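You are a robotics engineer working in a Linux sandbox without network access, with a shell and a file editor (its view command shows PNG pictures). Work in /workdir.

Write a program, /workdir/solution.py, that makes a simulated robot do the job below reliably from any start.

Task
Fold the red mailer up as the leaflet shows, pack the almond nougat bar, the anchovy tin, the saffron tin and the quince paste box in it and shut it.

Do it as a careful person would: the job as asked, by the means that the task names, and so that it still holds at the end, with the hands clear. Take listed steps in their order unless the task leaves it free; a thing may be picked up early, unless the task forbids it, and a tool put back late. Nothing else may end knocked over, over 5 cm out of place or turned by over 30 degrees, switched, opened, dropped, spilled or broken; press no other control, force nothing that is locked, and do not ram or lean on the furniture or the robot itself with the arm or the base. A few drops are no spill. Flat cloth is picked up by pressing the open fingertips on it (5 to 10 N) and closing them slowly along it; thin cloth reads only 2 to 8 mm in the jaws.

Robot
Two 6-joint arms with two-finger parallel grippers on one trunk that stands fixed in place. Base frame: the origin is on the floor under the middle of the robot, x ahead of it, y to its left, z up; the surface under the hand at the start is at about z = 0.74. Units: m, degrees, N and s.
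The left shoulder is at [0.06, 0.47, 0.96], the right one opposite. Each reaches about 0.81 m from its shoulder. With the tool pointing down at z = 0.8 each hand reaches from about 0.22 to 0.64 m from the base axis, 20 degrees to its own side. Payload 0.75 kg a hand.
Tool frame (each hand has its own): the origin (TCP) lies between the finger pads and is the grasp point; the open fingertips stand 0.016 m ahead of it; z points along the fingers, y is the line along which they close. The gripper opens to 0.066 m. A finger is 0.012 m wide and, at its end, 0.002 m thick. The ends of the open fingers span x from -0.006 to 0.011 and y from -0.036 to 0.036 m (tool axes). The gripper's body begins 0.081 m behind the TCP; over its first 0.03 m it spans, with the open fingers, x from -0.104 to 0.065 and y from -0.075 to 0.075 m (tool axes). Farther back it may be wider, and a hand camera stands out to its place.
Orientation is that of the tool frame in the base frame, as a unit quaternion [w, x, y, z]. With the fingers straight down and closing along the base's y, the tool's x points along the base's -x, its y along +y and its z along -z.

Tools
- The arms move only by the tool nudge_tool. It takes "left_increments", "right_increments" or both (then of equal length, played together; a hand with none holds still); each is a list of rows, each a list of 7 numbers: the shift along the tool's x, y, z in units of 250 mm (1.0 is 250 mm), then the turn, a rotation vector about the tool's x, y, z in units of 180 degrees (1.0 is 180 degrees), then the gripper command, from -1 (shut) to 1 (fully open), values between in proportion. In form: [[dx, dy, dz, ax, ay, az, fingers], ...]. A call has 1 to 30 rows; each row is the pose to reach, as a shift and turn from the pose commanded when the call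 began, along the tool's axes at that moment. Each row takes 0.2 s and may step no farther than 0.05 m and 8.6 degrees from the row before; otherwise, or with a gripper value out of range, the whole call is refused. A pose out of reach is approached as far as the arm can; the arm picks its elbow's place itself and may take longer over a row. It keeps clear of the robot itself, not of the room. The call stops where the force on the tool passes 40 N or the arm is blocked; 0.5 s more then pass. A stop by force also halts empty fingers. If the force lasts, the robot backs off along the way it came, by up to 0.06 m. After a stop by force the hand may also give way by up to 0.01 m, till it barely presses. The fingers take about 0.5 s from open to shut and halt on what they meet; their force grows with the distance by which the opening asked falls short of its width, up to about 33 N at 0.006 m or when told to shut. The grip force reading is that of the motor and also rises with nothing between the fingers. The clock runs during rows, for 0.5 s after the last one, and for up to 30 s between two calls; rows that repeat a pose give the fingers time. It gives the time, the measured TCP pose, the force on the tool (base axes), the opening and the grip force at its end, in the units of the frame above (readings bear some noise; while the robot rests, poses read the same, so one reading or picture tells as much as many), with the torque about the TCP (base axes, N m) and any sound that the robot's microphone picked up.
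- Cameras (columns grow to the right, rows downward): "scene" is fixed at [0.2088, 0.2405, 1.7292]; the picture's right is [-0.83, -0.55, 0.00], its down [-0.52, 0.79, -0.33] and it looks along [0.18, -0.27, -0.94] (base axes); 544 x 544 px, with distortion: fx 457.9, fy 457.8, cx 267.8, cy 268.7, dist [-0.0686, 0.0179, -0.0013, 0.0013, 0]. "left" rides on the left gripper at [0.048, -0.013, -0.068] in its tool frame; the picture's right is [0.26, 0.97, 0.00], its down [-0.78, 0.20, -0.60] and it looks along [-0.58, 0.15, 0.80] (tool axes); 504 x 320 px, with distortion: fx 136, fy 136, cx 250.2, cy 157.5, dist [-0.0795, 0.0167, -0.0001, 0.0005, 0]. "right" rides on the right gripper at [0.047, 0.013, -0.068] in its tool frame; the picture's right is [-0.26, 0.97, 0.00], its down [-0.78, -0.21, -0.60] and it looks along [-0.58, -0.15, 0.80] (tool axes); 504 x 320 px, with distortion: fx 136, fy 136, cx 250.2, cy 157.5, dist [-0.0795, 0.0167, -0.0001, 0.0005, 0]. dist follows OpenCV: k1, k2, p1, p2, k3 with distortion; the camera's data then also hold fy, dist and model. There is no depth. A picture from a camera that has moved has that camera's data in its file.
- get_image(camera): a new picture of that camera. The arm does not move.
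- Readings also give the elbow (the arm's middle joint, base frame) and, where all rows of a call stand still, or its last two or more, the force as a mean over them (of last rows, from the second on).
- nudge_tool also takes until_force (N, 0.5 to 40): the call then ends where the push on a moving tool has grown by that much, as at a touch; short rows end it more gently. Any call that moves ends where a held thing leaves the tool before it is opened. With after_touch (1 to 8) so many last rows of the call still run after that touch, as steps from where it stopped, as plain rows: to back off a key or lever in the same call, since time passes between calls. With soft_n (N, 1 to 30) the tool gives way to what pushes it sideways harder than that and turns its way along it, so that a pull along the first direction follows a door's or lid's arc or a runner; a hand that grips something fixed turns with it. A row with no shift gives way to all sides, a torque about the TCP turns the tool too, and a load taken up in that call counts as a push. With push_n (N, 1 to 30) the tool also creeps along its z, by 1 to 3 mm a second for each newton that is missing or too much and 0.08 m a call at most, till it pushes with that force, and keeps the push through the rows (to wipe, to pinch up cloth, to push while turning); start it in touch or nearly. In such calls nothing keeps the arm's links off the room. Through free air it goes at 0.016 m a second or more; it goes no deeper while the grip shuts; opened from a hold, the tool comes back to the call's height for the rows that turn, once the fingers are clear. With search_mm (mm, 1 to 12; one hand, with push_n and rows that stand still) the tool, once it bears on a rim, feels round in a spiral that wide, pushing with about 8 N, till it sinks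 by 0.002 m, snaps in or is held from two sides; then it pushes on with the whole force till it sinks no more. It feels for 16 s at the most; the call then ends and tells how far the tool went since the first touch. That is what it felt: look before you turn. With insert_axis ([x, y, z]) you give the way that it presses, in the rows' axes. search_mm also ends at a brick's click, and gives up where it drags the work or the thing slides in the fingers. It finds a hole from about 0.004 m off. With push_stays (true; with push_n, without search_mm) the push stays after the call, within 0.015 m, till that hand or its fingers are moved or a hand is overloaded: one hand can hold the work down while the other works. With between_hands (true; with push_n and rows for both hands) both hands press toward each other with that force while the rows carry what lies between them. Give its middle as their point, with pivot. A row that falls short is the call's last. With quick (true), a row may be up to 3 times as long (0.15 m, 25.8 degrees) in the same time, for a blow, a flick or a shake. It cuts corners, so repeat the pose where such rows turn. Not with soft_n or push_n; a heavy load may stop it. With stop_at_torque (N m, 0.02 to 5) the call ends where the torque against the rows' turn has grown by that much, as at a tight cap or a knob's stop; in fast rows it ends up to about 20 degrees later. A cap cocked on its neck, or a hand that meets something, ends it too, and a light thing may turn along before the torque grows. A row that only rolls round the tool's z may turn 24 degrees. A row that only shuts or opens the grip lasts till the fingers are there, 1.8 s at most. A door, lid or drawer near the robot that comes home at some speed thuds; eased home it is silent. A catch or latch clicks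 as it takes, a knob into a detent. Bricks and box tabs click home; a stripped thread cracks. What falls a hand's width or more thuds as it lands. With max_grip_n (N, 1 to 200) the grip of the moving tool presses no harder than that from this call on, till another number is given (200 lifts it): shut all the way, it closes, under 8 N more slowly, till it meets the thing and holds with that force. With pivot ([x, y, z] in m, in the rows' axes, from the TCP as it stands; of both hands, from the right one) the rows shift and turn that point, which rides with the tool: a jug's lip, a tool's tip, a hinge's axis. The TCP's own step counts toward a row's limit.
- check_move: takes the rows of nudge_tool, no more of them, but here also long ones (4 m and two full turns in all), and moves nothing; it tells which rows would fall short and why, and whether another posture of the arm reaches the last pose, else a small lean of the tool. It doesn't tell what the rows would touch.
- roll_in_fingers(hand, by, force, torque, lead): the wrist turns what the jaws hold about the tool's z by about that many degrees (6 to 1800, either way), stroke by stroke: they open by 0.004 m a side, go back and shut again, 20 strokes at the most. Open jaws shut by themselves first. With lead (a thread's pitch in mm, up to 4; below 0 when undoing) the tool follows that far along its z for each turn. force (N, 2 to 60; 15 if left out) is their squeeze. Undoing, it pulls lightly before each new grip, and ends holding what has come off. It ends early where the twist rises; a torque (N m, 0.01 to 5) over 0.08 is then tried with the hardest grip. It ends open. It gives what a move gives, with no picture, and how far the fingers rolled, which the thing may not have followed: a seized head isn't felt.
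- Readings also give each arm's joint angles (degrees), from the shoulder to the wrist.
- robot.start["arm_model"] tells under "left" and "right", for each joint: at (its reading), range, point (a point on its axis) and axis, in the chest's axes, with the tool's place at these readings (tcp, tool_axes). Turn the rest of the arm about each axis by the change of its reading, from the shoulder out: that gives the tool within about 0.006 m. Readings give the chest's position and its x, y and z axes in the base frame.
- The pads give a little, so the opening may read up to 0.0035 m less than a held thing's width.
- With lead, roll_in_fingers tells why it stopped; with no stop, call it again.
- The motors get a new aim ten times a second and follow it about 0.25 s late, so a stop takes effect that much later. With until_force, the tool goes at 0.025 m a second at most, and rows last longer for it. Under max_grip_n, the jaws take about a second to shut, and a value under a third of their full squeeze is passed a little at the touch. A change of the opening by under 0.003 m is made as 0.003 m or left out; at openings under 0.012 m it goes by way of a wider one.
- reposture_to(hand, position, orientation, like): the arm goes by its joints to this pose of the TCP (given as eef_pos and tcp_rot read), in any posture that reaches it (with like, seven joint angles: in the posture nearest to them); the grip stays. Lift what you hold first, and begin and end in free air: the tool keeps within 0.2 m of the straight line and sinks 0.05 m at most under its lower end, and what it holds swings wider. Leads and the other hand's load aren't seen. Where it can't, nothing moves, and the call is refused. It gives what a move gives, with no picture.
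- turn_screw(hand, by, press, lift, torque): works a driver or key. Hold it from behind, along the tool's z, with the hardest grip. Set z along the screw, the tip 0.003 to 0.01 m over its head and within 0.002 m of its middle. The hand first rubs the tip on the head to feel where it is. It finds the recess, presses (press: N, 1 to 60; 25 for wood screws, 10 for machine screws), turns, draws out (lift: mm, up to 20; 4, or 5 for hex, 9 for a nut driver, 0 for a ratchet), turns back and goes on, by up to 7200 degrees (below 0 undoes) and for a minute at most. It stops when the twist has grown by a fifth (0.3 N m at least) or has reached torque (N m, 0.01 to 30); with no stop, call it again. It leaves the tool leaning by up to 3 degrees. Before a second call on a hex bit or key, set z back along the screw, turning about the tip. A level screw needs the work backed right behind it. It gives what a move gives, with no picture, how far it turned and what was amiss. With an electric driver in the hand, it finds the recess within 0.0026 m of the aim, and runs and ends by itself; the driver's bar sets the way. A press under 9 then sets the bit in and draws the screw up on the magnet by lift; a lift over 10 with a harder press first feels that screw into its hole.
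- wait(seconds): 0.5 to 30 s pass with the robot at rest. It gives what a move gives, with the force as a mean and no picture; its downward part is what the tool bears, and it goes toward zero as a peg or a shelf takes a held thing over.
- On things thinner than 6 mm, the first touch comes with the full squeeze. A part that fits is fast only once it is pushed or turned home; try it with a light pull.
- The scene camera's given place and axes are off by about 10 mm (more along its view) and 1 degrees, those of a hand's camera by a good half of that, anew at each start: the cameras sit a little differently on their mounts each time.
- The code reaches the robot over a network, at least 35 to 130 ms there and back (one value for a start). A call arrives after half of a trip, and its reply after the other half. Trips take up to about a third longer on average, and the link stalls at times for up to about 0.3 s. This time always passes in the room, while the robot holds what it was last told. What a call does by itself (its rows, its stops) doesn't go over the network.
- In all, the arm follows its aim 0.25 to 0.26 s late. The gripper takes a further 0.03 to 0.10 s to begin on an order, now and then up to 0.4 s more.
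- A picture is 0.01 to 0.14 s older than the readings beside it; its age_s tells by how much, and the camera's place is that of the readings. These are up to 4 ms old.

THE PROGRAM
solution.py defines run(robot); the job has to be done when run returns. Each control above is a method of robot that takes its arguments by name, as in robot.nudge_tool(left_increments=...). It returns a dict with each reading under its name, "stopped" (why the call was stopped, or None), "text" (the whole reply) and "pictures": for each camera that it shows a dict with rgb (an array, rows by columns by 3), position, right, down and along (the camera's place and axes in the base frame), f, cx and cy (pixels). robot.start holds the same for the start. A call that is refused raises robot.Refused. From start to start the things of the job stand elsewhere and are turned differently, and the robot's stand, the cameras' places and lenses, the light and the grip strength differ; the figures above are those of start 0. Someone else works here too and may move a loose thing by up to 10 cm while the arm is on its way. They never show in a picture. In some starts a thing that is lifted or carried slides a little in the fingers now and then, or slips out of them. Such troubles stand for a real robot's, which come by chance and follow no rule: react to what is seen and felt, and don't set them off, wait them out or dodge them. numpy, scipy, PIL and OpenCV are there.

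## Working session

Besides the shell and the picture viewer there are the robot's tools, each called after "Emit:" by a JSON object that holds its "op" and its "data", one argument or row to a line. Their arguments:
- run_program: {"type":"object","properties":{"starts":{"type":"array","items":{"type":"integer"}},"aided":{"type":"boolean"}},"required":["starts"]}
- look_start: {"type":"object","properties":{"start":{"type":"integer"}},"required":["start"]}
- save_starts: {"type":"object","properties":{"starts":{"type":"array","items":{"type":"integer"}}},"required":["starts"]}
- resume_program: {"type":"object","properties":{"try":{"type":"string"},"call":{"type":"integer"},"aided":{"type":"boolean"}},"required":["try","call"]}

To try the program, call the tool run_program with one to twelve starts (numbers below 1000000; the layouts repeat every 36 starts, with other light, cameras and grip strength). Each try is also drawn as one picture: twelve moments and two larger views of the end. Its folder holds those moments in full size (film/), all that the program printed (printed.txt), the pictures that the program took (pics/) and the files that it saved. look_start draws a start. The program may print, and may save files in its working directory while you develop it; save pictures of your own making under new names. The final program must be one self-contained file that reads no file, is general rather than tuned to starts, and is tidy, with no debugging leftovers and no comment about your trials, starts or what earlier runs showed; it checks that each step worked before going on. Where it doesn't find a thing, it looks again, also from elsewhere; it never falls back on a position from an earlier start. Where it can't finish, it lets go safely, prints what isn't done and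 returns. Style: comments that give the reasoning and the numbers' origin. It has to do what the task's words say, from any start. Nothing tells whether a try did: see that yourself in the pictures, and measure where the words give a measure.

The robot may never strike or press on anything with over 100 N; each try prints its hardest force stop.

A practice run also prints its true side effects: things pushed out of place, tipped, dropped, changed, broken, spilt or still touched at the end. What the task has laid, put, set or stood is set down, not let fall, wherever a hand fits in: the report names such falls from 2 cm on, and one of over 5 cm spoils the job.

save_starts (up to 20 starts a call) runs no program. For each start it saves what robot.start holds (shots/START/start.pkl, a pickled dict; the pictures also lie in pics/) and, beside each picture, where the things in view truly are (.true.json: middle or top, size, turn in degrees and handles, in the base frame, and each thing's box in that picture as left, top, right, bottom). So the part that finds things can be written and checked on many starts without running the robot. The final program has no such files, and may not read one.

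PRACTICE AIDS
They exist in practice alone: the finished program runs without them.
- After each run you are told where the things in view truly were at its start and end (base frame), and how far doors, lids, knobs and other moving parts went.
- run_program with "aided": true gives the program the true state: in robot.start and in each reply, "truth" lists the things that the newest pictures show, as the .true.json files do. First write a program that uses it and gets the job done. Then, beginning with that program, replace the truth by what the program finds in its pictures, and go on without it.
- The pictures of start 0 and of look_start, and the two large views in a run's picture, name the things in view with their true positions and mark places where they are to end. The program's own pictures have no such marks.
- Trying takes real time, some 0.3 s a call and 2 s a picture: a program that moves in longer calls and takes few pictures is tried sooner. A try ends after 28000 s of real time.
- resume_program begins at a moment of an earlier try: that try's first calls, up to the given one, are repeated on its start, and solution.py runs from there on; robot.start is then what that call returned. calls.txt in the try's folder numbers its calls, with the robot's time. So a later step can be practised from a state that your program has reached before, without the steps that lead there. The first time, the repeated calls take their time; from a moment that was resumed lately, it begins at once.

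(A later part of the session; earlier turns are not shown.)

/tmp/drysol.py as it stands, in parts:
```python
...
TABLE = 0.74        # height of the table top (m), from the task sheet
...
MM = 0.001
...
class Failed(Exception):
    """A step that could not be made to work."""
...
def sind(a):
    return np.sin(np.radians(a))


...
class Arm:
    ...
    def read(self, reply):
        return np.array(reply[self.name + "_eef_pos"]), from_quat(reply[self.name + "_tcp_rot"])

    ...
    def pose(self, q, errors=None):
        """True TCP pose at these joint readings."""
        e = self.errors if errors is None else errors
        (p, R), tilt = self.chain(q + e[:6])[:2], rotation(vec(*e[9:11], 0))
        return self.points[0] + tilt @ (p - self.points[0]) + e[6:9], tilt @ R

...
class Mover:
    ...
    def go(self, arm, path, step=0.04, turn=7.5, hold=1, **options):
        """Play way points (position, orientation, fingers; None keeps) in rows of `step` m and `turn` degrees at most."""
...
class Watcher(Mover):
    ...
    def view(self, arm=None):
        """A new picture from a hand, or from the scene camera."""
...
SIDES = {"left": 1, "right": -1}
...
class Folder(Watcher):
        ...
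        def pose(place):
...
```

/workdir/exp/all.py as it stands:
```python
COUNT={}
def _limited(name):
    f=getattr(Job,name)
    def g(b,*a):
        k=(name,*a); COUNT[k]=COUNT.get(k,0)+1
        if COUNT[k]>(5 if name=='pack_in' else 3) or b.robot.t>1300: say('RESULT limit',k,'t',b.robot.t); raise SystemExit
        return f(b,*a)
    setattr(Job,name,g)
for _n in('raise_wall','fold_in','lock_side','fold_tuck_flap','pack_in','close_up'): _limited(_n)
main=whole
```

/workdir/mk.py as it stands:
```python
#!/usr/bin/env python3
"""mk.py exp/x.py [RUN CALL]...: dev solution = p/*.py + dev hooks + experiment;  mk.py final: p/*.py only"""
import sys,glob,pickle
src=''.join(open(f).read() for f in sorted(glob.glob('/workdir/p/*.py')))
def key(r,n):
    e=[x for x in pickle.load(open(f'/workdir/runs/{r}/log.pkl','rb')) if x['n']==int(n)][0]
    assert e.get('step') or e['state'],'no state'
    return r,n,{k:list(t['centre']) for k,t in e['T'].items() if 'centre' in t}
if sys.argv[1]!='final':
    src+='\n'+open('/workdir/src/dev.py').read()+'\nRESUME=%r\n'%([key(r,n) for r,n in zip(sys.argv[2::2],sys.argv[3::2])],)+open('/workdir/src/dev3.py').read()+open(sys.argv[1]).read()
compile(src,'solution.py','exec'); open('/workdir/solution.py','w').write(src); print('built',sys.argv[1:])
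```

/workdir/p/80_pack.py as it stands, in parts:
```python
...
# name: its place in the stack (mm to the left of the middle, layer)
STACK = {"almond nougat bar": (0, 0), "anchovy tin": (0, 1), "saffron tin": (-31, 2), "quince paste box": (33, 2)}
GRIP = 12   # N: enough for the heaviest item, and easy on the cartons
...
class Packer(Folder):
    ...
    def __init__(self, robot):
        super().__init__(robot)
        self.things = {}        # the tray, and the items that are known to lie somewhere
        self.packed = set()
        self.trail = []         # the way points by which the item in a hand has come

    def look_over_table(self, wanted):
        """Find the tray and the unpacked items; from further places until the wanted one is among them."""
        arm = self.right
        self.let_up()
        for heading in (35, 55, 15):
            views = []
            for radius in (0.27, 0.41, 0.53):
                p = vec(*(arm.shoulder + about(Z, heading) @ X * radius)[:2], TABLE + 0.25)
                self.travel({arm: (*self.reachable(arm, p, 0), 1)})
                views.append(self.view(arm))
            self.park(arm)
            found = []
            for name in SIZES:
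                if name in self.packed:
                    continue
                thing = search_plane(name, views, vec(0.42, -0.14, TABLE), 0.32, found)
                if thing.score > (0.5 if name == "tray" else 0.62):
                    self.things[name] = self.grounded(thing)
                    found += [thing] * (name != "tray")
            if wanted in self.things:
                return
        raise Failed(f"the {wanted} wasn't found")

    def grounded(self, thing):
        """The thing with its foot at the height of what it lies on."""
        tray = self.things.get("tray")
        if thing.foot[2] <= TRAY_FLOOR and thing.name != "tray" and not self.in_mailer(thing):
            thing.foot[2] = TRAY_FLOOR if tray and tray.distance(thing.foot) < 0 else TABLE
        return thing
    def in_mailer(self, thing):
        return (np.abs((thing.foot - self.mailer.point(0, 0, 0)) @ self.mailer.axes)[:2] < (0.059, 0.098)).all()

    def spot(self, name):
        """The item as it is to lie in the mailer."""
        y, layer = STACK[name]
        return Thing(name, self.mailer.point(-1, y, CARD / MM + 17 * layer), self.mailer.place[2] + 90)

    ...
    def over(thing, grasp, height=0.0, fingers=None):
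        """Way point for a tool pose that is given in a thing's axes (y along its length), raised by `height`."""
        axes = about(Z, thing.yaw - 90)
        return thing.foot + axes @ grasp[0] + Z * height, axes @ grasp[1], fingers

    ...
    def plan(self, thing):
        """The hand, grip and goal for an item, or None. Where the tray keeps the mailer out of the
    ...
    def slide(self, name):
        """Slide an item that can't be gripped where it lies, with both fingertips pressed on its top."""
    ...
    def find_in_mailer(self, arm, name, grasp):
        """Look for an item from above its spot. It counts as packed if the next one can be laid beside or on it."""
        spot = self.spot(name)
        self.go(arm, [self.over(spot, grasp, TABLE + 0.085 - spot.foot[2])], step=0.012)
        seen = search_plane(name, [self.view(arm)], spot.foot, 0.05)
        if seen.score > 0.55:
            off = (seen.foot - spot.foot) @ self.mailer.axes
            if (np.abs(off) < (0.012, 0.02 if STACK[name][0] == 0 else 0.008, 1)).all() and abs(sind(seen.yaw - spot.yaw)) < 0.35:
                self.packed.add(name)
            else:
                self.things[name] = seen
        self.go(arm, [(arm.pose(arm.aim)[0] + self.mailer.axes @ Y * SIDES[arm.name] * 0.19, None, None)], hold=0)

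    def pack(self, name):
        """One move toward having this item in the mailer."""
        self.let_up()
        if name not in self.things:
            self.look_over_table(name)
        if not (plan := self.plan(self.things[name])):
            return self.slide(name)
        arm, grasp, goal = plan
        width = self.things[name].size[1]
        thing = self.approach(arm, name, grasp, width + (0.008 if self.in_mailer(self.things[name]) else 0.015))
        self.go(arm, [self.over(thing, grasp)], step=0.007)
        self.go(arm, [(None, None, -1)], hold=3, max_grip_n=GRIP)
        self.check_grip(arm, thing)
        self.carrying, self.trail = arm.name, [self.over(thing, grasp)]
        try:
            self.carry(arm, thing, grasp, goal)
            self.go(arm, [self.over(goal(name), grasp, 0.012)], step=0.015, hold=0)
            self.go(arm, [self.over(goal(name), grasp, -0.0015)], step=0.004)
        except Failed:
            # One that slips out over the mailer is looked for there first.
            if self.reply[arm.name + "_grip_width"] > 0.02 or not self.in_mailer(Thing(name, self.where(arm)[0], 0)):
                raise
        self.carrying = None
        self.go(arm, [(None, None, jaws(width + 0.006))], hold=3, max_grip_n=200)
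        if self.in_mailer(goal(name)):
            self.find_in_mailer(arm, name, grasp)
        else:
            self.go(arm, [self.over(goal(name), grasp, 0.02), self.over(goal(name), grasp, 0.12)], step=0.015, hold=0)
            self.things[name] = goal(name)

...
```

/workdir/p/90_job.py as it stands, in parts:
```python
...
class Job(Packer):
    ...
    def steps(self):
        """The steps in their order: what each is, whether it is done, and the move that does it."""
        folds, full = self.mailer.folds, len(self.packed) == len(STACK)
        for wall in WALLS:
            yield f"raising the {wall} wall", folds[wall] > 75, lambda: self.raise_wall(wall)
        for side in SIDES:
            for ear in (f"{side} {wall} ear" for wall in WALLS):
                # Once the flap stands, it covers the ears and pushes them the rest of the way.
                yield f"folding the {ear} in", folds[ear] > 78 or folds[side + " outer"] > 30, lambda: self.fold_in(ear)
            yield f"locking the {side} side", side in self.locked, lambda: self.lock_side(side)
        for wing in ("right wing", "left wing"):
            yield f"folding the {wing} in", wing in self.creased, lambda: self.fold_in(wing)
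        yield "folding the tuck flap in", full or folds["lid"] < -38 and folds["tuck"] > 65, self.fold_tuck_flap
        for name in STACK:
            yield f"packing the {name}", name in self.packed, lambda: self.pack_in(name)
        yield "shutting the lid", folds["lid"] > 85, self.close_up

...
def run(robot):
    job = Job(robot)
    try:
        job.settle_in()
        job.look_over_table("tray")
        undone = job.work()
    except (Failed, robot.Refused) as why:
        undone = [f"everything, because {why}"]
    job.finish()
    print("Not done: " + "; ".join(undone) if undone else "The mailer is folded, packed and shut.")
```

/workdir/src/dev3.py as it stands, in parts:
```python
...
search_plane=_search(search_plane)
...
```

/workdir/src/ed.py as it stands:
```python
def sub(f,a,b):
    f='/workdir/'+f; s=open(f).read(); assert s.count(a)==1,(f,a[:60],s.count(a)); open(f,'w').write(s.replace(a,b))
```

```bash
cd /workdir && export OMP_NUM_THREADS=1 && python3 - <<'E'
exec(open('/workdir/src/ed.py').read())
f='p/80_pack.py'
sub(f,'''STACK = {"almond nougat bar": (0, 0), "anchovy tin": (0, 1), "saffron tin": (-31, 2), "quince paste box": (33, 2)}''',
'''STACK = {"almond nougat bar": (0, 0), "anchovy tin": (0, 1), "saffron tin": (-34, 2), "quince paste box": (35, 2)}
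BAR_LAST = {"anchovy tin": (0, 0), "saffron tin": (-34, 1), "quince paste box": (35, 1), "almond nougat bar": (0, 2)}''')
sub(f,'''        self.packed = set()
''','''        self.stack, self.packed = STACK, set()
''')
sub(f,'''        """Find the tray and the unpacked items; from further places until the wanted one is among them."""''',
'''        """Find the tray and the unpacked items; from further places until the wanted one is among them. Tells whether it is."""''')
sub(f,'''                if thing.score > (0.5 if name == "tray" else 0.62):''','''                if thing.score > (0.5 if name == "tray" else 0.62) and not self.in_mailer(thing):''')
sub(f,'''            if wanted in self.things:
                return
        raise Failed(f"the {wanted} wasn't found")
''','''            if wanted in self.things:
                return True
        return False

    def find(self, name):
        if name not in self.things and not self.look_over_table(name):
            raise Failed(f"the {name} wasn't found")
        return self.things[name]
''')
sub(f,'''        y, layer = STACK[name]''','''        y, layer = self.stack[name]''')
sub(f,'''        """Look for an item from above its spot. It counts as packed if the next one can be laid beside or on it."""
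        spot = self.spot(name)
        self.go(arm, [self.over(spot, grasp, TABLE + 0.085 - spot.foot[2])], step=0.012)
        seen = search_plane(name, [self.view(arm)], spot.foot, 0.05)
        if seen.score > 0.55:
            off = (seen.foot - spot.foot) @ self.mailer.axes
            if (np.abs(off) < (0.012, 0.02 if STACK[name][0] == 0 else 0.008, 1)).all() and abs(sind(seen.yaw - spot.yaw)) < 0.35:
                self.packed.add(name)
            else:
                self.things[name] = seen
        self.go(arm, [(arm.pose(arm.aim)[0] + self.mailer.axes @ Y * SIDES[arm.name] * 0.19, None, None)], hold=0)
''','''        """Look for an item from above its spot. It is to be set right if the next one couldn't lie on or beside it."""
        spot, end = self.spot(name), np.sign(self.stack[name][0])
        self.go(arm, [self.over(spot, grasp, TABLE + 0.085 - spot.foot[2])], step=0.012)
        seen = search_plane(name, [self.view(arm)], spot.foot, 0.05)
        self.go(arm, [(arm.pose(arm.aim)[0] + self.mailer.axes @ Y * SIDES[arm.name] * 0.19, None, None)], hold=0)
        x, y, _ = (seen.foot - spot.foot) @ self.mailer.axes / MM
        astray = abs(x) > 14 or (y * end < -7 if end else abs(y) > 12) or abs(sind(seen.yaw - spot.yaw)) > 0.35
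        if seen.score > 0.55 and astray and self.plan(seen):
            self.things[name] = seen
        # One that can't be made out has toppled over in the mailer, unless it is found outside.
        elif seen.score > 0.55 or not self.look_over_table(name):
            self.packed.add(name)
''')
sub(f,'''        if name not in self.things:
            self.look_over_table(name)
        if not (plan := self.plan(self.things[name])):
            return self.slide(name)
''','''        if not (plan := self.plan(self.find(name))):
            if self.stack is STACK and not self.packed:     # in the full tray there is no room to slide the bar
                self.stack = BAR_LAST
                return
            return self.slide(name)
''')
f='p/90_job.py'
sub(f,'''        for name in STACK:''','''        for name in self.stack:''')
sub(f,'''        job.look_over_table("tray")''','''        job.find("tray")''')
E
grep -n "look_over_table" p/*.py src/dev3.py; sed -n 1,12p src/ed.py
```

```text
p/80_pack.py:36:    def look_over_table(self, wanted):
p/80_pack.py:60:        if name not in self.things and not self.look_over_table(name):
p/80_pack.py:195:        elif seen.score > 0.55 or not self.look_over_table(name):
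src/dev3.py:49:for _n in('raise_wall','fold_in','lock_side','fold_tuck_flap','pack_in','close_up','recover','settle_in','look_over_table','finish'): _traced(Job,_n,True)
src/dev3.py:73:            b.settle_in(); say('  calibrated',getattr(b,'dev_misfit',None)); truth(b); b.look_over_table('tray')
def sub(f,a,b):
    f='/workdir/'+f; s=open(f).read(); assert s.count(a)==1,(f,a[:60],s.count(a)); open(f,'w').write(s.replace(a,b))
```

```bash
cd /workdir && export OMP_NUM_THREADS=1 && python3 - <<'E'
exec(open('/workdir/src/ed.py').read())
f='p/80_pack.py'
sub(f,'''
    def find(self, name):
        if name not in self.things and not self.look_over_table(name):
            raise Failed(f"the {name} wasn't found")
        return self.things[name]
''','')
sub(f,'''        self.stack, self.packed = STACK, set()
''','''        self.stack = STACK
        self.laid = set()       # the items that have left the fingers inside the mailer
        self.packed = set()     # those of them that are to stay as they lie
''')
sub(f,'''        if seen.score > 0.55 and astray and self.plan(seen):
            self.things[name] = seen
        # One that can't be made out has toppled over in the mailer, unless it is found outside.
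        elif seen.score > 0.55 or not self.look_over_table(name):
            self.packed.add(name)
''','''        if seen.score > 0.55 and astray and self.tries < 6 and self.plan(seen):
            self.things[name] = seen
        elif seen.score > 0.55:
            self.packed.add(name)
''')
sub(f,'''        if not (plan := self.plan(self.find(name))):
''','''        if name not in self.things and not self.look_over_table(name):
            if name not in self.laid:
                raise Failed(f"the {name} wasn't found")
            return self.packed.add(name)    # it isn't outside, so it has toppled over in the mailer
        if not (plan := self.plan(self.things[name])):
''')
sub(f,'''        if self.in_mailer(goal(name)):
            self.find_in_mailer(arm, name, grasp)''','''        if self.in_mailer(goal(name)):
            self.laid.add(name)
            self.find_in_mailer(arm, name, grasp)''')
sub(f,'''            if self.stack is STACK and not self.packed:''','''            if self.stack == STACK and not self.packed and list(self.stack) == list(STACK):''')
sub(f,'''            if self.stack == STACK and not self.packed and list(self.stack) == list(STACK):''','''            if self.stack == STACK and not self.laid:''')
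f='p/90_job.py'
sub(f,'''        job.find("tray")''','''        if not job.look_over_table("tray"):
            raise Failed("the tray wasn't found")''')
E
python3 dry.py -w 7 10 > /tmp/a.txt 2>&1 & python3 dry.py -w 18 30 > /tmp/b.txt 2>&1; wait; cut -c1-200 /tmp/a.txt /tmp/b.txt | grep -v "crease\|fold_wall\|raise_flap\|roll_flap\|peel" | head -70
```

```text
start 7 [0.253, 0.152] -1.0     ['slide:1602', 'press:1066'] right [54, 19, 128, 12, 40, -138] minx:0.146
    ['pack:1637', 'slide:1603'] right [46, 23, 119, 10, 44, -142] minx:0.167
    ['shut_lid:1425', 'let_up:1099'] right [53, 13, 102, 18, 49, 137] hands:21
The mailer is folded, packed and shut.
   t 823 calls 331 pics 83 drag[0.3, 0.17, 2.0] drag[0.4, 0.1, -181.0] drag[0.35, 0.06, -5.0] anc:r4/6 saf:r0/-84 qui:r12/-84 slidealm alm:r4/6
start 10 [0.341, 0.226] 5.0     ['shut_lid:1425', 'let_up:1099'] right [56, 18, 94, 16, 50, 141] hands:21
The mailer is folded, packed and shut.
   t 803 calls 320 pics 80 drag[0.4, 0.16, -181.0] drag[0.35, 0.09, -5.0] anc:r12/35 saf:r4/-55 qui:r24/-55 slidealm alm:r12/35
start 18 [0.303, 0.322] 2.0     ['pack_in:1791', 'pack:1641'] right [50, 28, 119, -31, 5, 36] J5:5
    ['pack_in:1791', 'pack:1642'] right [50, 28, 119, -31, 5, 36] J5:5
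    ['pack_in:1791', 'pack:1641'] right [37, 28, 119, 36, 6, -42] J5:6
    ['pack_in:1791', 'pack:1642'] right [37, 28, 119, 36, 6, -42] J5:6
    ['shut_lid:1425', 'let_up:1099'] right [61, 30, 75, 12, 56, 149] hands:22
The mailer is folded, packed and shut.
   t 905 calls 369 pics 90 drag[0.4, 0.2, -181.0] drag[0.35, 0.16, -5.0] drag[0.36, 0.33, -5.0] anc:r28/49 anc:l0/0 saf:r28/-41 saf:l0/0 qui:r28/-41 qui:l0/0 alm:l28/49 drag[0.35, 0.16, -5.0]
start 30 [0.359, 0.191] 6.0   T ['pack:1640', 'approach:1571'] right [34, 60, 26, 2, 84, -110] J3:26
    ['shut_lid:1425', 'let_up:1099'] right [53, 13, 102, 18, 49, 137] hands:21
The mailer is folded, packed and shut.
   t 789 calls 313 pics 78 drag[0.4, 0.12, -181.0] drag[0.35, 0.06, -5.0] anc:r4/58 saf:r0/-32 qui:r12/-32 alm:r8/58
```

```bash
cd /workdir && python3 mk.py exp/all.py && python3 -c "
import ast;ast.parse(open('solution.py').read())" && rm -rf p_054 && cp -r p p_054 && df -h /workdir | tail -1
```

```text
built ['exp/all.py']
/dev/vda        252G  4.5G   77G   6% /
```

Emit:
{"op": "run_program", "data": {
  "starts": [144,146,151,154,156,157,159,162,169,171,173,175],
  "aided": true
}}

```text
start 144: the program ran to its end; ended at 997 s after 457 calls; force stops 0; side effects: none; picture: runs/054_start144/film.png
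truly, at the start (base frame, m): red mailer middle [0.35, 0.148, 0.741], turned -80.0 degrees; almond nougat bar middle [0.328, -0.225, 0.752], turned 67.0 degrees; red mailer inside top [0.354, 0.149, 0.743], turned -80.0 degrees; anchovy tin middle [0.4, -0.255, 0.752], turned 67.0 degrees; saffron tin middle [0.476, -0.333, 0.752], turned 157.0 degrees; quince paste box middle [0.508, -0.255, 0.752], turned 157.0 degrees; black treats tray middle [0.418, -0.263, 0.746], turned 67.0 degrees; red mailer right front ear middle [0.286, 0.014, 0.741], turned to -0.0 degrees (shut 90.0, open 0.0); red mailer front wall middle [0.264, 0.133, 0.741], turned to 0.0 degrees (shut 90.0, open 0.0); red mailer right outer wall middle [0.372, 0.023, 0.741], turned to -0.0 degrees (shut 90.0, open 0.0); red mailer right wall top middle [0.378, -0.009, 0.741], turned to 0.0 degrees (shut 90.0, open 0.0); red mailer right inner wall middle [0.384, -0.04, 0.741], turned to 0.0 degrees (shut 90.0, open 0.0); red mailer right back ear middle [0.457, 0.044, 0.741], turned to 0.0 degrees (shut 90.0, open 0.0); red mailer back wall middle [0.437, 0.164, 0.741], turned to -0.0 degrees (shut 90.0, open 0.0); red mailer left front ear middle [0.243, 0.252, 0.741], turned to -0.0 degrees (shut 90.0, open 0.0); red mailer left outer wall middle [0.328, 0.274, 0.741], turned to -0.0 degrees (shut 90.0, open 0.0)
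truly, at the end (base frame, m): black treats tray middle [0.418, -0.263, 0.746], turned 67.0 degrees; red mailer left wall top middle [0.34, 0.159, 0.8], turned to 80.6 degrees (shut 90.0, open 0.0); red mailer left outer wall middle [0.341, 0.162, 0.771], turned to 89.6 degrees (shut 90.0, open 0.0); red mailer left inner wall middle [0.34, 0.155, 0.772], turned to 98.6 degrees (shut 90.0, open 0.0); red mailer lid middle [0.335, 0.064, 0.797], turned to 91.0 degrees (shut 90.0, open 0.0); red mailer front wall middle [0.275, 0.068, 0.77], turned to 89.1 degrees (shut 90.0, open 0.0); red mailer tuck flap middle [0.278, 0.067, 0.769], turned to 88.6 degrees (shut 90.0, open 0.0); red mailer back wall middle [0.393, 0.061, 0.771], turned to 91.3 degrees (shut 90.0, open 0.0); red mailer right wall top middle [0.329, -0.031, 0.8], turned to 80.6 degrees (shut 90.0, open 0.0); red mailer right outer wall middle [0.329, -0.034, 0.771], turned to 89.6 degrees (shut 90.0, open 0.0)
truly, parts that move: red mailer right front ear turns from 90 (shut) to 0 (open) degrees: -0 at the start, -9.7 to 162.9 on the way, 89.5 at the end; red mailer front wall turns from 90 (shut) to 0 (open) degrees: 0 at the start, -1 to 145.7 on the way, 89.1 at the end; red mailer right outer wall turns from 90 (shut) to 0 (open) degrees: -0 at the start, -0.6 to 90.5 on the way, 89.6 at the end; red mailer right wall top turns from 90 (shut) to 0 (open) degrees: 0 at the start, -0.2 to 97.8 on the way, 80.6 at the end; red mailer right inner wall turns from 90 (shut) to 0 (open) degrees: 0 at the start, -0.2 to 110.6 on the way, 98.6 at the end; red mailer right back ear turns from 90 (shut) to 0 (open) degrees: 0 at the start, -12.3 to 166.3 on the way, 89.5 at the end; red mailer back wall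 turns from 90 (shut) to 0 (open) degrees: -0 at the start, -0.3 to 146.9 on the way, 91.3 at the end; red mailer left front ear turns from 90 (shut) to 0 (open) degrees: -0 at the start, -30.2 to 167.5 on the way, 89.5 at the end
packing the quince paste box: the quince paste box isn't where it was
done

start 146: the program ran to its end; ended at 993 s after 465 calls; force stops 0; side effects: none; picture: runs/054_start146/film.png
truly, at the start (base frame, m): red mailer middle [0.304, 0.176, 0.741], turned -98.0 degrees; almond nougat bar middle [0.304, -0.171, 0.752], turned 47.0 degrees; red mailer inside top [0.308, 0.176, 0.743], turned -98.0 degrees; anchovy tin middle [0.361, -0.224, 0.752], turned 47.0 degrees; saffron tin middle [0.405, -0.323, 0.752], turned 137.0 degrees; quince paste box middle [0.462, -0.262, 0.752], turned 137.0 degrees; red mailer right back ear middle [0.373, 0.044, 0.741], turned to 0.0 degrees (shut 90.0, open 0.0); red mailer right outer wall middle [0.286, 0.05, 0.741], turned to -0.0 degrees (shut 90.0, open 0.0); red mailer right wall top middle [0.281, 0.018, 0.741], turned to 0.0 degrees (shut 90.0, open 0.0); black treats tray middle [0.375, -0.238, 0.746], turned 47.0 degrees; red mailer right inner wall middle [0.277, -0.013, 0.741], turned to 0.0 degrees (shut 90.0, open 0.0); red mailer back wall middle [0.391, 0.164, 0.741], turned to -0.0 degrees (shut 90.0, open 0.0); red mailer right lid wing middle [0.462, 0.044, 0.741], turned to 0.0 degrees (shut 90.0, open 0.0); red mailer right front ear middle [0.201, 0.069, 0.741], turned to -0.0 degrees (shut 90.0, open 0.0); red mailer lid middle [0.477, 0.151, 0.741], turned to -0.0 degrees (shut 90.0, open 0.0); red mailer front wall middle [0.217, 0.189, 0.741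], turned to 0.0 degrees (shut 90.0, open 0.0)
truly, at the end (base frame, m): black treats tray middle [0.375, -0.238, 0.746], turned 47.0 degrees; red mailer left wall top middle [0.342, 0.154, 0.8], turned to 82.1 degrees (shut 90.0, open 0.0); red mailer left outer wall middle [0.342, 0.157, 0.771], turned to 89.6 degrees (shut 90.0, open 0.0); red mailer left inner wall middle [0.342, 0.15, 0.772], turned to 97.2 degrees (shut 90.0, open 0.0); red mailer lid middle [0.337, 0.059, 0.797], turned to 91.0 degrees (shut 90.0, open 0.0); red mailer front wall middle [0.277, 0.062, 0.77], turned to 89.1 degrees (shut 90.0, open 0.0); red mailer tuck flap middle [0.28, 0.062, 0.769], turned to 88.6 degrees (shut 90.0, open 0.0); red mailer right wall top middle [0.331, -0.036, 0.8], turned to 81.7 degrees (shut 90.0, open 0.0); red mailer back wall middle [0.395, 0.055, 0.771], turned to 91.3 degrees (shut 90.0, open 0.0); red mailer right outer wall middle [0.331, -0.04, 0.771], turned to 89.6 degrees (shut 90.0, open 0.0)
truly, parts that move: red mailer right back ear turns from 90 (shut) to 0 (open) degrees: 0 at the start, -11.9 to 164 on the way, 89.5 at the end; red mailer right outer wall turns from 90 (shut) to 0 (open) degrees: -0 at the start, -0.6 to 90.5 on the way, 89.6 at the end; red mailer right wall top turns from 90 (shut) to 0 (open) degrees: 0 at the start, -0.3 to 99.3 on the way, 81.7 at the end; red mailer right inner wall turns from 90 (shut) to 0 (open) degrees: 0 at the start, 0 to 113.5 on the way, 97.5 at the end; red mailer back wall turns from 90 (shut) to 0 (open) degrees: -0 at the start, -0 to 146.6 on the way, 91.3 at the end; red mailer right lid wing turns from 90 (shut) to 0 (open) degrees: 0 at the start, 0 to 172 on the way, 96.7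 at the end; red mailer right front ear turns from 90 (shut) to 0 (open) degrees: -0 at the start, -13.4 to 163.5 on the way, 89.5 at the end; red mailer lid turns from 90 (shut) to 0 (open) degrees: -0 at the start, -87.9 to 91 on the way, 91 at the end
packing the anchovy tin: the anchovy tin isn't where it was
done

start 151: the program ran to its end; ended at 1029 s after 487 calls; force stops 0; side effects: none; picture: runs/054_start151/film.png
truly, at the start (base frame, m): red mailer middle [0.253, 0.152, 0.741], turned -91.0 degrees; almond nougat bar middle [0.217, -0.215, 0.752], turned 91.0 degrees; red mailer inside top [0.257, 0.152, 0.743], turned -91.0 degrees; anchovy tin middle [0.295, -0.214, 0.752], turned 91.0 degrees; saffron tin middle [0.396, -0.254, 0.752], turned -179.0 degrees; quince paste box middle [0.394, -0.17, 0.752], turned -179.0 degrees; black treats tray middle [0.315, -0.214, 0.746], turned 91.0 degrees; red mailer right outer wall middle [0.25, 0.025, 0.741], turned to -0.0 degrees (shut 90.0, open 0.0); red mailer right back ear middle [0.337, 0.03, 0.741], turned to 0.0 degrees (shut 90.0, open 0.0); red mailer right wall top middle [0.25, -0.007, 0.741], turned to 0.0 degrees (shut 90.0, open 0.0); red mailer right inner wall middle [0.249, -0.039, 0.741], turned to 0.0 degrees (shut 90.0, open 0.0); red mailer back wall middle [0.341, 0.151, 0.741], turned to -0.0 degrees (shut 90.0, open 0.0); red mailer right front ear middle [0.164, 0.033, 0.741], turned to -0.0 degrees (shut 90.0, open 0.0); red mailer right lid wing middle [0.426, 0.041, 0.741], turned to 0.0 degrees (shut 90.0, open 0.0); red mailer front wall middle [0.165, 0.154, 0.741], turned to 0.0 degrees (shut 90.0, open 0.0); red mailer lid middle [0.427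, 0.149, 0.741], turned to -0.0 degrees (shut 90.0, open 0.0)
truly, at the end (base frame, m): black treats tray middle [0.315, -0.214, 0.746], turned 91.0 degrees; red mailer left wall top middle [0.347, 0.152, 0.8], turned to 82.2 degrees (shut 90.0, open 0.0); red mailer left outer wall middle [0.348, 0.156, 0.771], turned to 89.6 degrees (shut 90.0, open 0.0); red mailer left inner wall middle [0.347, 0.149, 0.772], turned to 97.0 degrees (shut 90.0, open 0.0); red mailer lid middle [0.341, 0.057, 0.797], turned to 91.1 degrees (shut 90.0, open 0.0); red mailer front wall middle [0.282, 0.062, 0.77], turned to 89.2 degrees (shut 90.0, open 0.0); red mailer tuck flap middle [0.285, 0.061, 0.769], turned to 88.5 degrees (shut 90.0, open 0.0); red mailer right wall top middle [0.334, -0.037, 0.8], turned to 80.0 degrees (shut 90.0, open 0.0); red mailer back wall middle [0.399, 0.053, 0.771], turned to 91.2 degrees (shut 90.0, open 0.0); red mailer right outer wall middle [0.334, -0.041, 0.771], turned to 89.6 degrees (shut 90.0, open 0.0)
truly, parts that move: red mailer right outer wall turns from 90 (shut) to 0 (open) degrees: -0 at the start, -0.5 to 90.5 on the way, 89.6 at the end; red mailer right back ear turns from 90 (shut) to 0 (open) degrees: 0 at the start, -10.6 to 162.7 on the way, 89.5 at the end; red mailer right wall top turns from 90 (shut) to 0 (open) degrees: 0 at the start, -0.4 to 97.4 on the way, 80 at the end; red mailer right inner wall turns from 90 (shut) to 0 (open) degrees: 0 at the start, 0 to 112.6 on the way, 99.2 at the end; red mailer back wall turns from 90 (shut) to 0 (open) degrees: -0 at the start, -0 to 146 on the way, 91.2 at the end; red mailer right front ear turns from 90 (shut) to 0 (open) degrees: -0 at the start, -8.8 to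 163.1 on the way, 89.5 at the end; red mailer right lid wing turns from 90 (shut) to 0 (open) degrees: 0 at the start, 0 to 164.2 on the way, 93.1 at the end; red mailer front wall turns from 90 (shut) to 0 (open) degrees: 0 at the start, -0.3 to 145.3 on the way, 89.2 at the end
packing the almond nougat bar: the almond nougat bar isn't where it was
done

start 154: the program ran to its end; ended at 1036 s after 463 calls; force stops 0; side effects: none; picture: runs/054_start154/film.png
truly, at the start (base frame, m): red mailer middle [0.341, 0.226, 0.741], turned -85.0 degrees; almond nougat bar middle [0.558, -0.086, 0.752], turned -60.0 degrees; red mailer inside top [0.345, 0.226, 0.743], turned -85.0 degrees; anchovy tin middle [0.49, -0.125, 0.752], turned -60.0 degrees; saffron tin middle [0.383, -0.139, 0.752], turned 30.0 degrees; quince paste box middle [0.424, -0.211, 0.752], turned 30.0 degrees; red mailer back wall middle [0.429, 0.233, 0.741], turned to -0.0 degrees (shut 90.0, open 0.0); black treats tray middle [0.473, -0.135, 0.746], turned -60.0 degrees; red mailer lid middle [0.515, 0.24, 0.741], turned to -0.0 degrees (shut 90.0, open 0.0); red mailer right back ear middle [0.438, 0.112, 0.741], turned to 0.0 degrees (shut 90.0, open 0.0); red mailer left back ear middle [0.417, 0.354, 0.741], turned to 0.0 degrees (shut 90.0, open 0.0); red mailer right outer wall middle [0.352, 0.099, 0.741], turned to -0.0 degrees (shut 90.0, open 0.0); red mailer right lid wing middle [0.525, 0.133, 0.741], turned to 0.0 degrees (shut 90.0, open 0.0); red mailer left outer wall middle [0.33, 0.353, 0.741], turned to -0.0 degrees (shut 90.0, open 0.0); red mailer front wall middle [0.254, 0.218, 0.741], turned to 0.0 degrees (shut 90.0, open 0.0);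 red mailer left lid wing middle [0.507, 0.348, 0.741], turned to 0.0 degrees (shut 90.0, open 0.0)
truly, at the end (base frame, m): red mailer left wall top middle [0.343, 0.186, 0.8], turned to 81.7 degrees (shut 90.0, open 0.0); red mailer left outer wall middle [0.343, 0.189, 0.771], turned to 89.6 degrees (shut 90.0, open 0.0); red mailer left inner wall middle [0.343, 0.182, 0.772], turned to 97.5 degrees (shut 90.0, open 0.0); red mailer lid middle [0.335, 0.091, 0.797], turned to 91.1 degrees (shut 90.0, open 0.0); red mailer front wall middle [0.276, 0.096, 0.77], turned to 89.3 degrees (shut 90.0, open 0.0); red mailer tuck flap middle [0.279, 0.096, 0.769], turned to 88.4 degrees (shut 90.0, open 0.0); red mailer back wall middle [0.393, 0.086, 0.771], turned to 91.2 degrees (shut 90.0, open 0.0); black treats tray middle [0.473, -0.135, 0.746], turned -60.0 degrees
truly, parts that move: red mailer back wall turns from 90 (shut) to 0 (open) degrees: -0 at the start, -0.2 to 148.5 on the way, 91.2 at the end; red mailer lid turns from 90 (shut) to 0 (open) degrees: -0 at the start, -87.7 to 91.2 on the way, 91.1 at the end; red mailer right back ear turns from 90 (shut) to 0 (open) degrees: 0 at the start, -14.8 to 163.2 on the way, 89.5 at the end; red mailer left back ear turns from 90 (shut) to 0 (open) degrees: 0 at the start, -34.4 to 161.7 on the way, 90.1 at the end; red mailer right outer wall turns from 90 (shut) to 0 (open) degrees: -0 at the start, -0.3 to 90.5 on the way, 89.6 at the end; red mailer right lid wing turns from 90 (shut) to 0 (open) degrees: 0 at the start, 0 to 172 on the way, 96.7 at the end; red mailer left outer wall turns from 90 (shut) to 0 (open) degrees: -0 at the start, -0 to 90.5 on the way, 89.6 at the end; red mailer front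 wall turns from 90 (shut) to 0 (open) degrees: 0 at the start, 0 to 148.3 on the way, 89.3 at the end
done

start 156: the program ran to its end; ended at 1066 s after 478 calls; force stops 0; side effects: none; picture: runs/054_start156/film.png
truly, at the start (base frame, m): red mailer middle [0.252, 0.15, 0.741], turned -88.0 degrees; almond nougat bar middle [0.42, -0.297, 0.752], turned -122.0 degrees; red mailer inside top [0.256, 0.15, 0.743], turned -88.0 degrees; anchovy tin middle [0.354, -0.255, 0.752], turned -122.0 degrees; saffron tin middle [0.292, -0.166, 0.752], turned -32.0 degrees; quince paste box middle [0.247, -0.237, 0.752], turned -32.0 degrees; red mailer right back ear middle [0.343, 0.033, 0.741], turned to 0.0 degrees (shut 90.0, open 0.0); red mailer right lid wing middle [0.431, 0.049, 0.741], turned to 0.0 degrees (shut 90.0, open 0.0); red mailer back wall middle [0.34, 0.154, 0.741], turned to -0.0 degrees (shut 90.0, open 0.0); red mailer right outer wall middle [0.257, 0.023, 0.741], turned to -0.0 degrees (shut 90.0, open 0.0); red mailer right wall top middle [0.258, -0.01, 0.741], turned to 0.0 degrees (shut 90.0, open 0.0); red mailer lid middle [0.426, 0.157, 0.741], turned to -0.0 degrees (shut 90.0, open 0.0); red mailer right inner wall middle [0.259, -0.041, 0.741], turned to 0.0 degrees (shut 90.0, open 0.0); red mailer right front ear middle [0.17, 0.026, 0.741], turned to -0.0 degrees (shut 90.0, open 0.0); red mailer tuck flap middle [0.509, 0.16, 0.741], turned to -0.0 degrees (shut 90.0, open 0.0); red mailer front wall middle [0.164, 0.147, 0.741], turned to 0.0 degrees (shut 90.0, open 0.0)
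truly, at the end (base frame, m): black treats tray middle [0.337, -0.245, 0.746], turned -122.0 degrees; red mailer left wall top middle [0.357, 0.153, 0.8], turned to 81.1 degrees (shut 90.0, open 0.0); red mailer left outer wall middle [0.357, 0.156, 0.771], turned to 89.6 degrees (shut 90.0, open 0.0); red mailer left inner wall middle [0.356, 0.149, 0.772], turned to 98.2 degrees (shut 90.0, open 0.0); red mailer lid middle [0.347, 0.058, 0.797], turned to 91.0 degrees (shut 90.0, open 0.0); red mailer front wall middle [0.288, 0.064, 0.77], turned to 89.1 degrees (shut 90.0, open 0.0); red mailer right wall top middle [0.338, -0.037, 0.8], turned to 80.3 degrees (shut 90.0, open 0.0); red mailer right outer wall middle [0.337, -0.04, 0.771], turned to 89.6 degrees (shut 90.0, open 0.0)
truly, parts that move: red mailer right back ear turns from 90 (shut) to 0 (open) degrees: 0 at the start, -12.3 to 165 on the way, 89.5 at the end; red mailer right lid wing turns from 90 (shut) to 0 (open) degrees: 0 at the start, 0 to 167.9 on the way, 98.5 at the end; red mailer back wall turns from 90 (shut) to 0 (open) degrees: -0 at the start, -0.3 to 146.8 on the way, 91.3 at the end; red mailer right outer wall turns from 90 (shut) to 0 (open) degrees: -0 at the start, -0.6 to 90.5 on the way, 89.6 at the end; red mailer right wall top turns from 90 (shut) to 0 (open) degrees: 0 at the start, -0.3 to 98.3 on the way, 80.3 at the end; red mailer lid turns from 90 (shut) to 0 (open) degrees: -0 at the start, -78.5 to 91 on the way, 91 at the end; red mailer right inner wall turns from 90 (shut) to 0 (open) degrees: 0 at the start, -0.2 to 111.1 on the way, 98.9 at the end; red mailer right front ear turns from 90 (shut) to 0 (open) degrees: -0 at the start, -11.1 to 164.2 on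 the way, 89.5 at the end
packing the anchovy tin: the anchovy tin isn't where it was
done

start 157: the program ran to its end; ended at 993 s after 453 calls; force stops 0; side effects: none; picture: runs/054_start157/film.png
truly, at the start (base frame, m): red mailer middle [0.406, 0.235, 0.741], turned -82.0 degrees; almond nougat bar middle [0.448, -0.284, 0.752], turned 155.0 degrees; red mailer inside top [0.41, 0.236, 0.743], turned -82.0 degrees; anchovy tin middle [0.481, -0.213, 0.752], turned 155.0 degrees; saffron tin middle [0.561, -0.14, 0.752], turned -115.0 degrees; quince paste box middle [0.485, -0.105, 0.752], turned -115.0 degrees; red mailer right front ear middle [0.338, 0.103, 0.741], turned to -0.0 degrees (shut 90.0, open 0.0); red mailer front wall middle [0.319, 0.223, 0.741], turned to 0.0 degrees (shut 90.0, open 0.0); red mailer right outer wall middle [0.425, 0.109, 0.741], turned to -0.0 degrees (shut 90.0, open 0.0); red mailer right wall top middle [0.429, 0.077, 0.741], turned to 0.0 degrees (shut 90.0, open 0.0); red mailer right inner wall middle [0.434, 0.046, 0.741], turned to 0.0 degrees (shut 90.0, open 0.0); black treats tray middle [0.489, -0.195, 0.746], turned 155.0 degrees; red mailer right back ear middle [0.509, 0.128, 0.741], turned to 0.0 degrees (shut 90.0, open 0.0); red mailer back wall middle [0.493, 0.248, 0.741], turned to -0.0 degrees (shut 90.0, open 0.0); red mailer left front ear middle [0.303, 0.342, 0.741], turned to -0.0 degrees (shut 90.0, open 0.0); red mailer left outer wall middle [0.388, 0.361, 0.741], turned to -0.0 degrees (shut 90.0, open 0.0)
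truly, at the end (base frame, m): red mailer middle [0.335, 0.101, 0.741], turned -94.0 degrees; red mailer left wall top middle [0.342, 0.196, 0.8], turned to 81.4 degrees (shut 90.0, open 0.0); red mailer left outer wall middle [0.343, 0.199, 0.771], turned to 89.6 degrees (shut 90.0, open 0.0); red mailer left inner wall middle [0.342, 0.192, 0.772], turned to 97.9 degrees (shut 90.0, open 0.0); red mailer lid middle [0.335, 0.101, 0.797], turned to 91.1 degrees (shut 90.0, open 0.0); black treats tray middle [0.489, -0.195, 0.746], turned 155.0 degrees; red mailer front wall middle [0.276, 0.106, 0.77], turned to 89.2 degrees (shut 90.0, open 0.0); red mailer back wall middle [0.393, 0.097, 0.771], turned to 91.2 degrees (shut 90.0, open 0.0)
truly, parts that move: red mailer right front ear turns from 90 (shut) to 0 (open) degrees: -0 at the start, -12.5 to 164.4 on the way, 89.5 at the end; red mailer front wall turns from 90 (shut) to 0 (open) degrees: 0 at the start, -0.9 to 147.3 on the way, 89.2 at the end; red mailer right outer wall turns from 90 (shut) to 0 (open) degrees: -0 at the start, -0.6 to 90.6 on the way, 89.6 at the end; red mailer right wall top turns from 90 (shut) to 0 (open) degrees: 0 at the start, -0.2 to 98.8 on the way, 80.3 at the end; red mailer right inner wall turns from 90 (shut) to 0 (open) degrees: 0 at the start, 0 to 111.2 on the way, 98.9 at the end; red mailer right back ear turns from 90 (shut) to 0 (open) degrees: 0 at the start, -14.7 to 165.9 on the way, 89.5 at the end; red mailer back wall turns from 90 (shut) to 0 (open) degrees: -0 at the start, -0.1 to 148.4 on the way, 91.2 at the end; red mailer left front ear turns from 90 (shut) to 0 (open) degrees: -0 at the start, -33.6 to 165.6 on the way, 89.5 at the end
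done

start 159: the program ran to its end; ended at 1009 s after 450 calls; force stops 0; side effects: none; picture: runs/054_start159/film.png
truly, at the start (base frame, m): red mailer middle [0.398, 0.219, 0.741], turned -95.0 degrees; almond nougat bar middle [0.639, -0.173, 0.752], turned -60.0 degrees; red mailer inside top [0.402, 0.219, 0.743], turned -95.0 degrees; anchovy tin middle [0.572, -0.212, 0.752], turned -60.0 degrees; saffron tin middle [0.465, -0.227, 0.752], turned 30.0 degrees; quince paste box middle [0.507, -0.299, 0.752], turned 30.0 degrees; red mailer right front ear middle [0.302, 0.106, 0.741], turned to -0.0 degrees (shut 90.0, open 0.0); red mailer right wall top middle [0.386, 0.06, 0.741], turned to 0.0 degrees (shut 90.0, open 0.0); red mailer right inner wall middle [0.383, 0.028, 0.741], turned to 0.0 degrees (shut 90.0, open 0.0); red mailer right outer wall middle [0.388, 0.092, 0.741], turned to -0.0 degrees (shut 90.0, open 0.0); red mailer front wall middle [0.311, 0.226, 0.741], turned to 0.0 degrees (shut 90.0, open 0.0); red mailer right back ear middle [0.475, 0.092, 0.741], turned to 0.0 degrees (shut 90.0, open 0.0); red mailer back wall middle [0.486, 0.212, 0.741], turned to -0.0 degrees (shut 90.0, open 0.0); black treats tray middle [0.555, -0.222, 0.746], turned -60.0 degrees; red mailer right lid wing middle [0.565, 0.097, 0.741], turned to 0.0 degrees (shut 90.0, open 0.0); red mailer left front ear middle [0.322, 0.347, 0.741], turned to -0.0 degrees (shut 90.0, open 0.0)
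truly, at the end (base frame, m): red mailer left wall top middle [0.344, 0.153, 0.8], turned to 82.3 degrees (shut 90.0, open 0.0); red mailer left outer wall middle [0.344, 0.156, 0.771], turned to 89.6 degrees (shut 90.0, open 0.0); red mailer left inner wall middle [0.343, 0.149, 0.772], turned to 96.9 degrees (shut 90.0, open 0.0); red mailer left lid wing middle [0.343, 0.145, 0.776], turned to 90.3 degrees (shut 90.0, open 0.0); black treats tray middle [0.554, -0.223, 0.746], turned -60.0 degrees; red mailer lid middle [0.335, 0.058, 0.797], turned to 91.0 degrees (shut 90.0, open 0.0); red mailer front wall middle [0.276, 0.063, 0.77], turned to 89.2 degrees (shut 90.0, open 0.0); red mailer tuck flap middle [0.279, 0.063, 0.769], turned to 88.5 degrees (shut 90.0, open 0.0); red mailer right wall top middle [0.327, -0.037, 0.8], turned to 79.9 degrees (shut 90.0, open 0.0); red mailer right outer wall middle [0.327, -0.04, 0.771], turned to 89.6 degrees (shut 90.0, open 0.0); red mailer back wall middle [0.393, 0.053, 0.771], turned to 91.3 degrees (shut 90.0, open 0.0); red mailer right inner wall middle [0.327, -0.033, 0.772], turned to 99.2 degrees (shut 90.0, open 0.0)
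truly, parts that move: red mailer right front ear turns from 90 (shut) to 0 (open) degrees: -0 at the start, -13.4 to 162.6 on the way, 89.5 at the end; red mailer right wall top turns from 90 (shut) to 0 (open) degrees: 0 at the start, -0.2 to 99.3 on the way, 79.9 at the end; red mailer right inner wall turns from 90 (shut) to 0 (open) degrees: 0 at the start, 0 to 114.7 on the way, 99.2 at the end; red mailer right outer wall turns from 90 (shut) to 0 (open) degrees: -0 at the start, -0.4 to 90.5 on the way, 89.6 at the end; red mailer front wall turns from 90 (shut) to 0 (open) degrees: 0 at the start, -0.4 to 147.9 on the way, 89.2 at the end; red mailer right back ear turns from 90 (shut) to 0 (open) degrees: 0 at the start, -14.2 to 160.8 on the way, 89.5 at the end; red mailer back wall turns from 90 (shut) to 0 (open) degrees: -0 at the start, -0 to 148.3 on the way, 91.3 at the end; red mailer right lid wing turns from 90 (shut) to 0 (open) degrees: 0 at the start, 0 to 166.6 on the way, 94.9 at the end
done

start 162: the program ran to its end; ended at 1286 s after 592 calls; force stops 0; side effects: none; picture: runs/054_start162/film.png
truly, at the start (base frame, m): red mailer middle [0.303, 0.322, 0.741], turned -88.0 degrees; almond nougat bar middle [0.518, -0.035, 0.752], turned -46.0 degrees; red mailer inside top [0.307, 0.322, 0.743], turned -88.0 degrees; anchovy tin middle [0.461, -0.089, 0.752], turned -46.0 degrees; saffron tin middle [0.36, -0.128, 0.752], turned 44.0 degrees; quince paste box middle [0.418, -0.189, 0.752], turned 44.0 degrees; black treats tray middle [0.447, -0.103, 0.746], turned -46.0 degrees; red mailer lid middle [0.477, 0.328, 0.741], turned to -0.0 degrees (shut 90.0, open 0.0); red mailer back wall middle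 [0.391, 0.325, 0.741], turned to -0.0 degrees (shut 90.0, open 0.0); red mailer left lid wing middle [0.475, 0.437, 0.741], turned to 0.0 degrees (shut 90.0, open 0.0); red mailer left back ear middle [0.385, 0.446, 0.741], turned to 0.0 degrees (shut 90.0, open 0.0); red mailer right inner wall middle [0.31, 0.131, 0.741], turned to 0.0 degrees (shut 90.0, open 0.0); red mailer tuck flap middle [0.56, 0.331, 0.741], turned to -0.0 degrees (shut 90.0, open 0.0); red mailer right lid wing middle [0.482, 0.22, 0.741], turned to 0.0 degrees (shut 90.0, open 0.0); red mailer right back ear middle [0.394, 0.204, 0.741], turned to 0.0 degrees (shut 90.0, open 0.0); red mailer right wall top middle [0.309, 0.162, 0.741], turned to 0.0 degrees (shut 90.0, open 0.0)
truly, at the end (base frame, m): red mailer left wall top middle [0.363, 0.265, 0.8], turned to 81.9 degrees (shut 90.0, open 0.0); red mailer left outer wall middle [0.364, 0.269, 0.771], turned to 89.6 degrees (shut 90.0, open 0.0); red mailer left inner wall middle [0.363, 0.261, 0.772], turned to 97.3 degrees (shut 90.0, open 0.0); red mailer lid middle [0.355, 0.17, 0.797], turned to 91.0 degrees (shut 90.0, open 0.0); red mailer front wall middle [0.295, 0.176, 0.77], turned to 89.1 degrees (shut 90.0, open 0.0); red mailer back wall middle [0.412, 0.165, 0.771], turned to 91.3 degrees (shut 90.0, open 0.0); red mailer right wall top middle [0.345, 0.076, 0.8], turned to 81.4 degrees (shut 90.0, open 0.0); red mailer right inner wall middle [0.346, 0.079, 0.772], turned to 97.8 degrees (shut 90.0, open 0.0); red mailer right outer wall middle [0.345, 0.072, 0.771], turned to 89.6 degrees (shut 90.0, open 0.0); black treats tray middle [0.447, -0.103, 0.746], turned -46.0 degrees; mailer leaflet middle [0.718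, 0.433, 0.873], turned -87.0 degrees
truly, parts that move: red mailer lid turns from 90 (shut) to 0 (open) degrees: -0 at the start, -80.4 to 91 on the way, 91 at the end; red mailer back wall turns from 90 (shut) to 0 (open) degrees: -0 at the start, -0.1 to 147.4 on the way, 91.3 at the end; red mailer left lid wing turns from 90 (shut) to 0 (open) degrees: 0 at the start, -1.4 to 172 on the way, 92.9 at the end; red mailer left back ear turns from 90 (shut) to 0 (open) degrees: 0 at the start, -32.7 to 165.7 on the way, 90.2 at the end; red mailer right inner wall turns from 90 (shut) to 0 (open) degrees: 0 at the start, 0 to 110.8 on the way, 97.8 at the end; red mailer tuck flap turns from 90 (shut) to 0 (open) degrees: -0 at the start, -0 to 116.5 on the way, 88.6 at the end; red mailer right lid wing turns from 90 (shut) to 0 (open) degrees: 0 at the start, 0 to 172 on the way, 99 at the end; red mailer right back ear turns from 90 (shut) to 0 (open) degrees: 0 at the start, -13.4 to 162.8 on the way, 89.5 at the end
packing the saffron tin: the saffron tin isn't where it was
packing the almond nougat bar: the left hand can't reach [ 0.512 -0.034  0.767]
folding the tuck flap in: the mailer isn't where it was
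clearing the hands: a pose was out of reach
done

start 169: the program ran to its end; ended at 1013 s after 479 calls; force stops 0; side effects: none; picture: runs/054_start169/film.png
truly, at the start (base frame, m): red mailer middle [0.262, 0.141, 0.741], turned -86.0 degrees; almond nougat bar middle [0.267, -0.382, 0.752], turned 170.0 degrees; red mailer inside top [0.266, 0.141, 0.743], turned -86.0 degrees; anchovy tin middle [0.28, -0.305, 0.752], turned 170.0 degrees; saffron tin middle [0.339, -0.214, 0.752], turned -100.0 degrees; quince paste box middle [0.256, -0.2, 0.752], turned -100.0 degrees; red mailer right back ear middle [0.357, 0.026, 0.741], turned to 0.0 degrees (shut 90.0, open 0.0); red mailer right outer wall middle [0.271, 0.013, 0.741], turned to -0.0 degrees (shut 90.0, open 0.0); red mailer right wall top middle [0.274, -0.019, 0.741], turned to 0.0 degrees (shut 90.0, open 0.0); red mailer right lid wing middle [0.445, 0.046, 0.741], turned to 0.0 degrees (shut 90.0, open 0.0); red mailer right inner wall middle [0.276, -0.051, 0.741], turned to 0.0 degrees (shut 90.0, open 0.0); red mailer back wall middle [0.35, 0.147, 0.741], turned to -0.0 degrees (shut 90.0, open 0.0); red mailer lid middle [0.436, 0.154, 0.741], turned to -0.0 degrees (shut 90.0, open 0.0); red mailer right front ear middle [0.184, 0.013, 0.741], turned to -0.0 degrees (shut 90.0, open 0.0); black treats tray middle [0.284, -0.286, 0.746], turned 170.0 degrees; red mailer front wall middle [0.174, 0.134, 0.741], turned to 0.0 degrees (shut 90.0, open 0.0)
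truly, at the end (base frame, m): black treats tray middle [0.284, -0.286, 0.746], turned 170.0 degrees; red mailer left wall top middle [0.354, 0.145, 0.8], turned to 81.0 degrees (shut 90.0, open 0.0); red mailer left outer wall middle [0.355, 0.148, 0.771], turned to 89.6 degrees (shut 90.0, open 0.0); red mailer left inner wall middle [0.354, 0.141, 0.772], turned to 98.2 degrees (shut 90.0, open 0.0); red mailer lid middle [0.345, 0.05, 0.797], turned to 91.0 degrees (shut 90.0, open 0.0); red mailer front wall middle [0.286, 0.057, 0.77], turned to 89.1 degrees (shut 90.0, open 0.0); red mailer right wall top middle [0.335, -0.044, 0.8], turned to 79.8 degrees (shut 90.0, open 0.0); red mailer tuck flap middle [0.289, 0.056, 0.769], turned to 88.6 degrees (shut 90.0, open 0.0); red mailer right outer wall middle [0.334, -0.047, 0.771], turned to 89.6 degrees (shut 90.0, open 0.0); red mailer right inner wall middle [0.335, -0.04, 0.772], turned to 99.4 degrees (shut 90.0, open 0.0); red mailer back wall middle [0.403, 0.044, 0.771], turned to 91.3 degrees (shut 90.0, open 0.0); red mailer right lid wing middle [0.336, -0.034, 0.776], turned to 96.8 degrees (shut 90.0, open 0.0)
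truly, parts that move: red mailer right back ear turns from 90 (shut) to 0 (open) degrees: 0 at the start, -13.5 to 164.3 on the way, 89.5 at the end; red mailer right outer wall turns from 90 (shut) to 0 (open) degrees: -0 at the start, -0.6 to 90.5 on the way, 89.6 at the end; red mailer right wall top turns from 90 (shut) to 0 (open) degrees: 0 at the start, -0.3 to 99.3 on the way, 79.8 at the end; red mailer right lid wing turns from 90 (shut) to 0 (open) degrees: 0 at the start, 0 to 172 on the way, 96.8 at the end; red mailer right inner wall turns from 90 (shut) to 0 (open) degrees: 0 at the start, 0 to 114.7 on the way, 99.4 at the end; red mailer back wall turns from 90 (shut) to 0 (open) degrees: -0 at the start, -0 to 147.9 on the way, 91.3 at the end; red mailer lid turns from 90 (shut) to 0 (open) degrees: -0 at the start, -86.6 to 91 on the way, 91 at the end; red mailer right front ear turns from 90 (shut) to 0 (open) degrees: -0 at the start, -13.2 to 163.2 on the way, 89.5 at the end
packing the almond nougat bar: the almond nougat bar has moved
done

start 171: the program ran to its end; ended at 1048 s after 473 calls; force stops 0; side effects: none; picture: runs/054_start171/film.png
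truly, at the start (base frame, m): red mailer middle [0.251, 0.144, 0.741], turned -78.0 degrees; almond nougat bar middle [0.311, -0.147, 0.752], turned -12.0 degrees; red mailer inside top [0.255, 0.145, 0.743], turned -78.0 degrees; anchovy tin middle [0.294, -0.224, 0.752], turned -12.0 degrees; saffron tin middle [0.232, -0.312, 0.752], turned 78.0 degrees; quince paste box middle [0.314, -0.33, 0.752], turned 78.0 degrees; red mailer right wall top middle [0.285, -0.012, 0.741], turned to 0.0 degrees (shut 90.0, open 0.0); red mailer right outer wall middle [0.278, 0.019, 0.741], turned to -0.0 degrees (shut 90.0, open 0.0); red mailer right inner wall middle [0.291, -0.043, 0.741], turned to 0.0 degrees (shut 90.0, open 0.0); red mailer right back ear middle [0.361, 0.044, 0.741], turned to 0.0 degrees (shut 90.0, open 0.0); red mailer right front ear middle [0.192, 0.007, 0.741], turned to -0.0 degrees (shut 90.0, open 0.0); red mailer back wall middle [0.337, 0.163, 0.741], turned to -0.0 degrees (shut 90.0, open 0.0); red mailer front wall middle [0.165, 0.126, 0.741], turned to 0.0 degrees (shut 90.0, open 0.0); red mailer right lid wing middle [0.445, 0.075, 0.741], turned to 0.0 degrees (shut 90.0, open 0.0); red mailer lid middle [0.421, 0.181, 0.741], turned to -0.0 degrees (shut 90.0, open 0.0); black treats tray middle [0.29, -0.243, 0.746], turned -12.0 degrees
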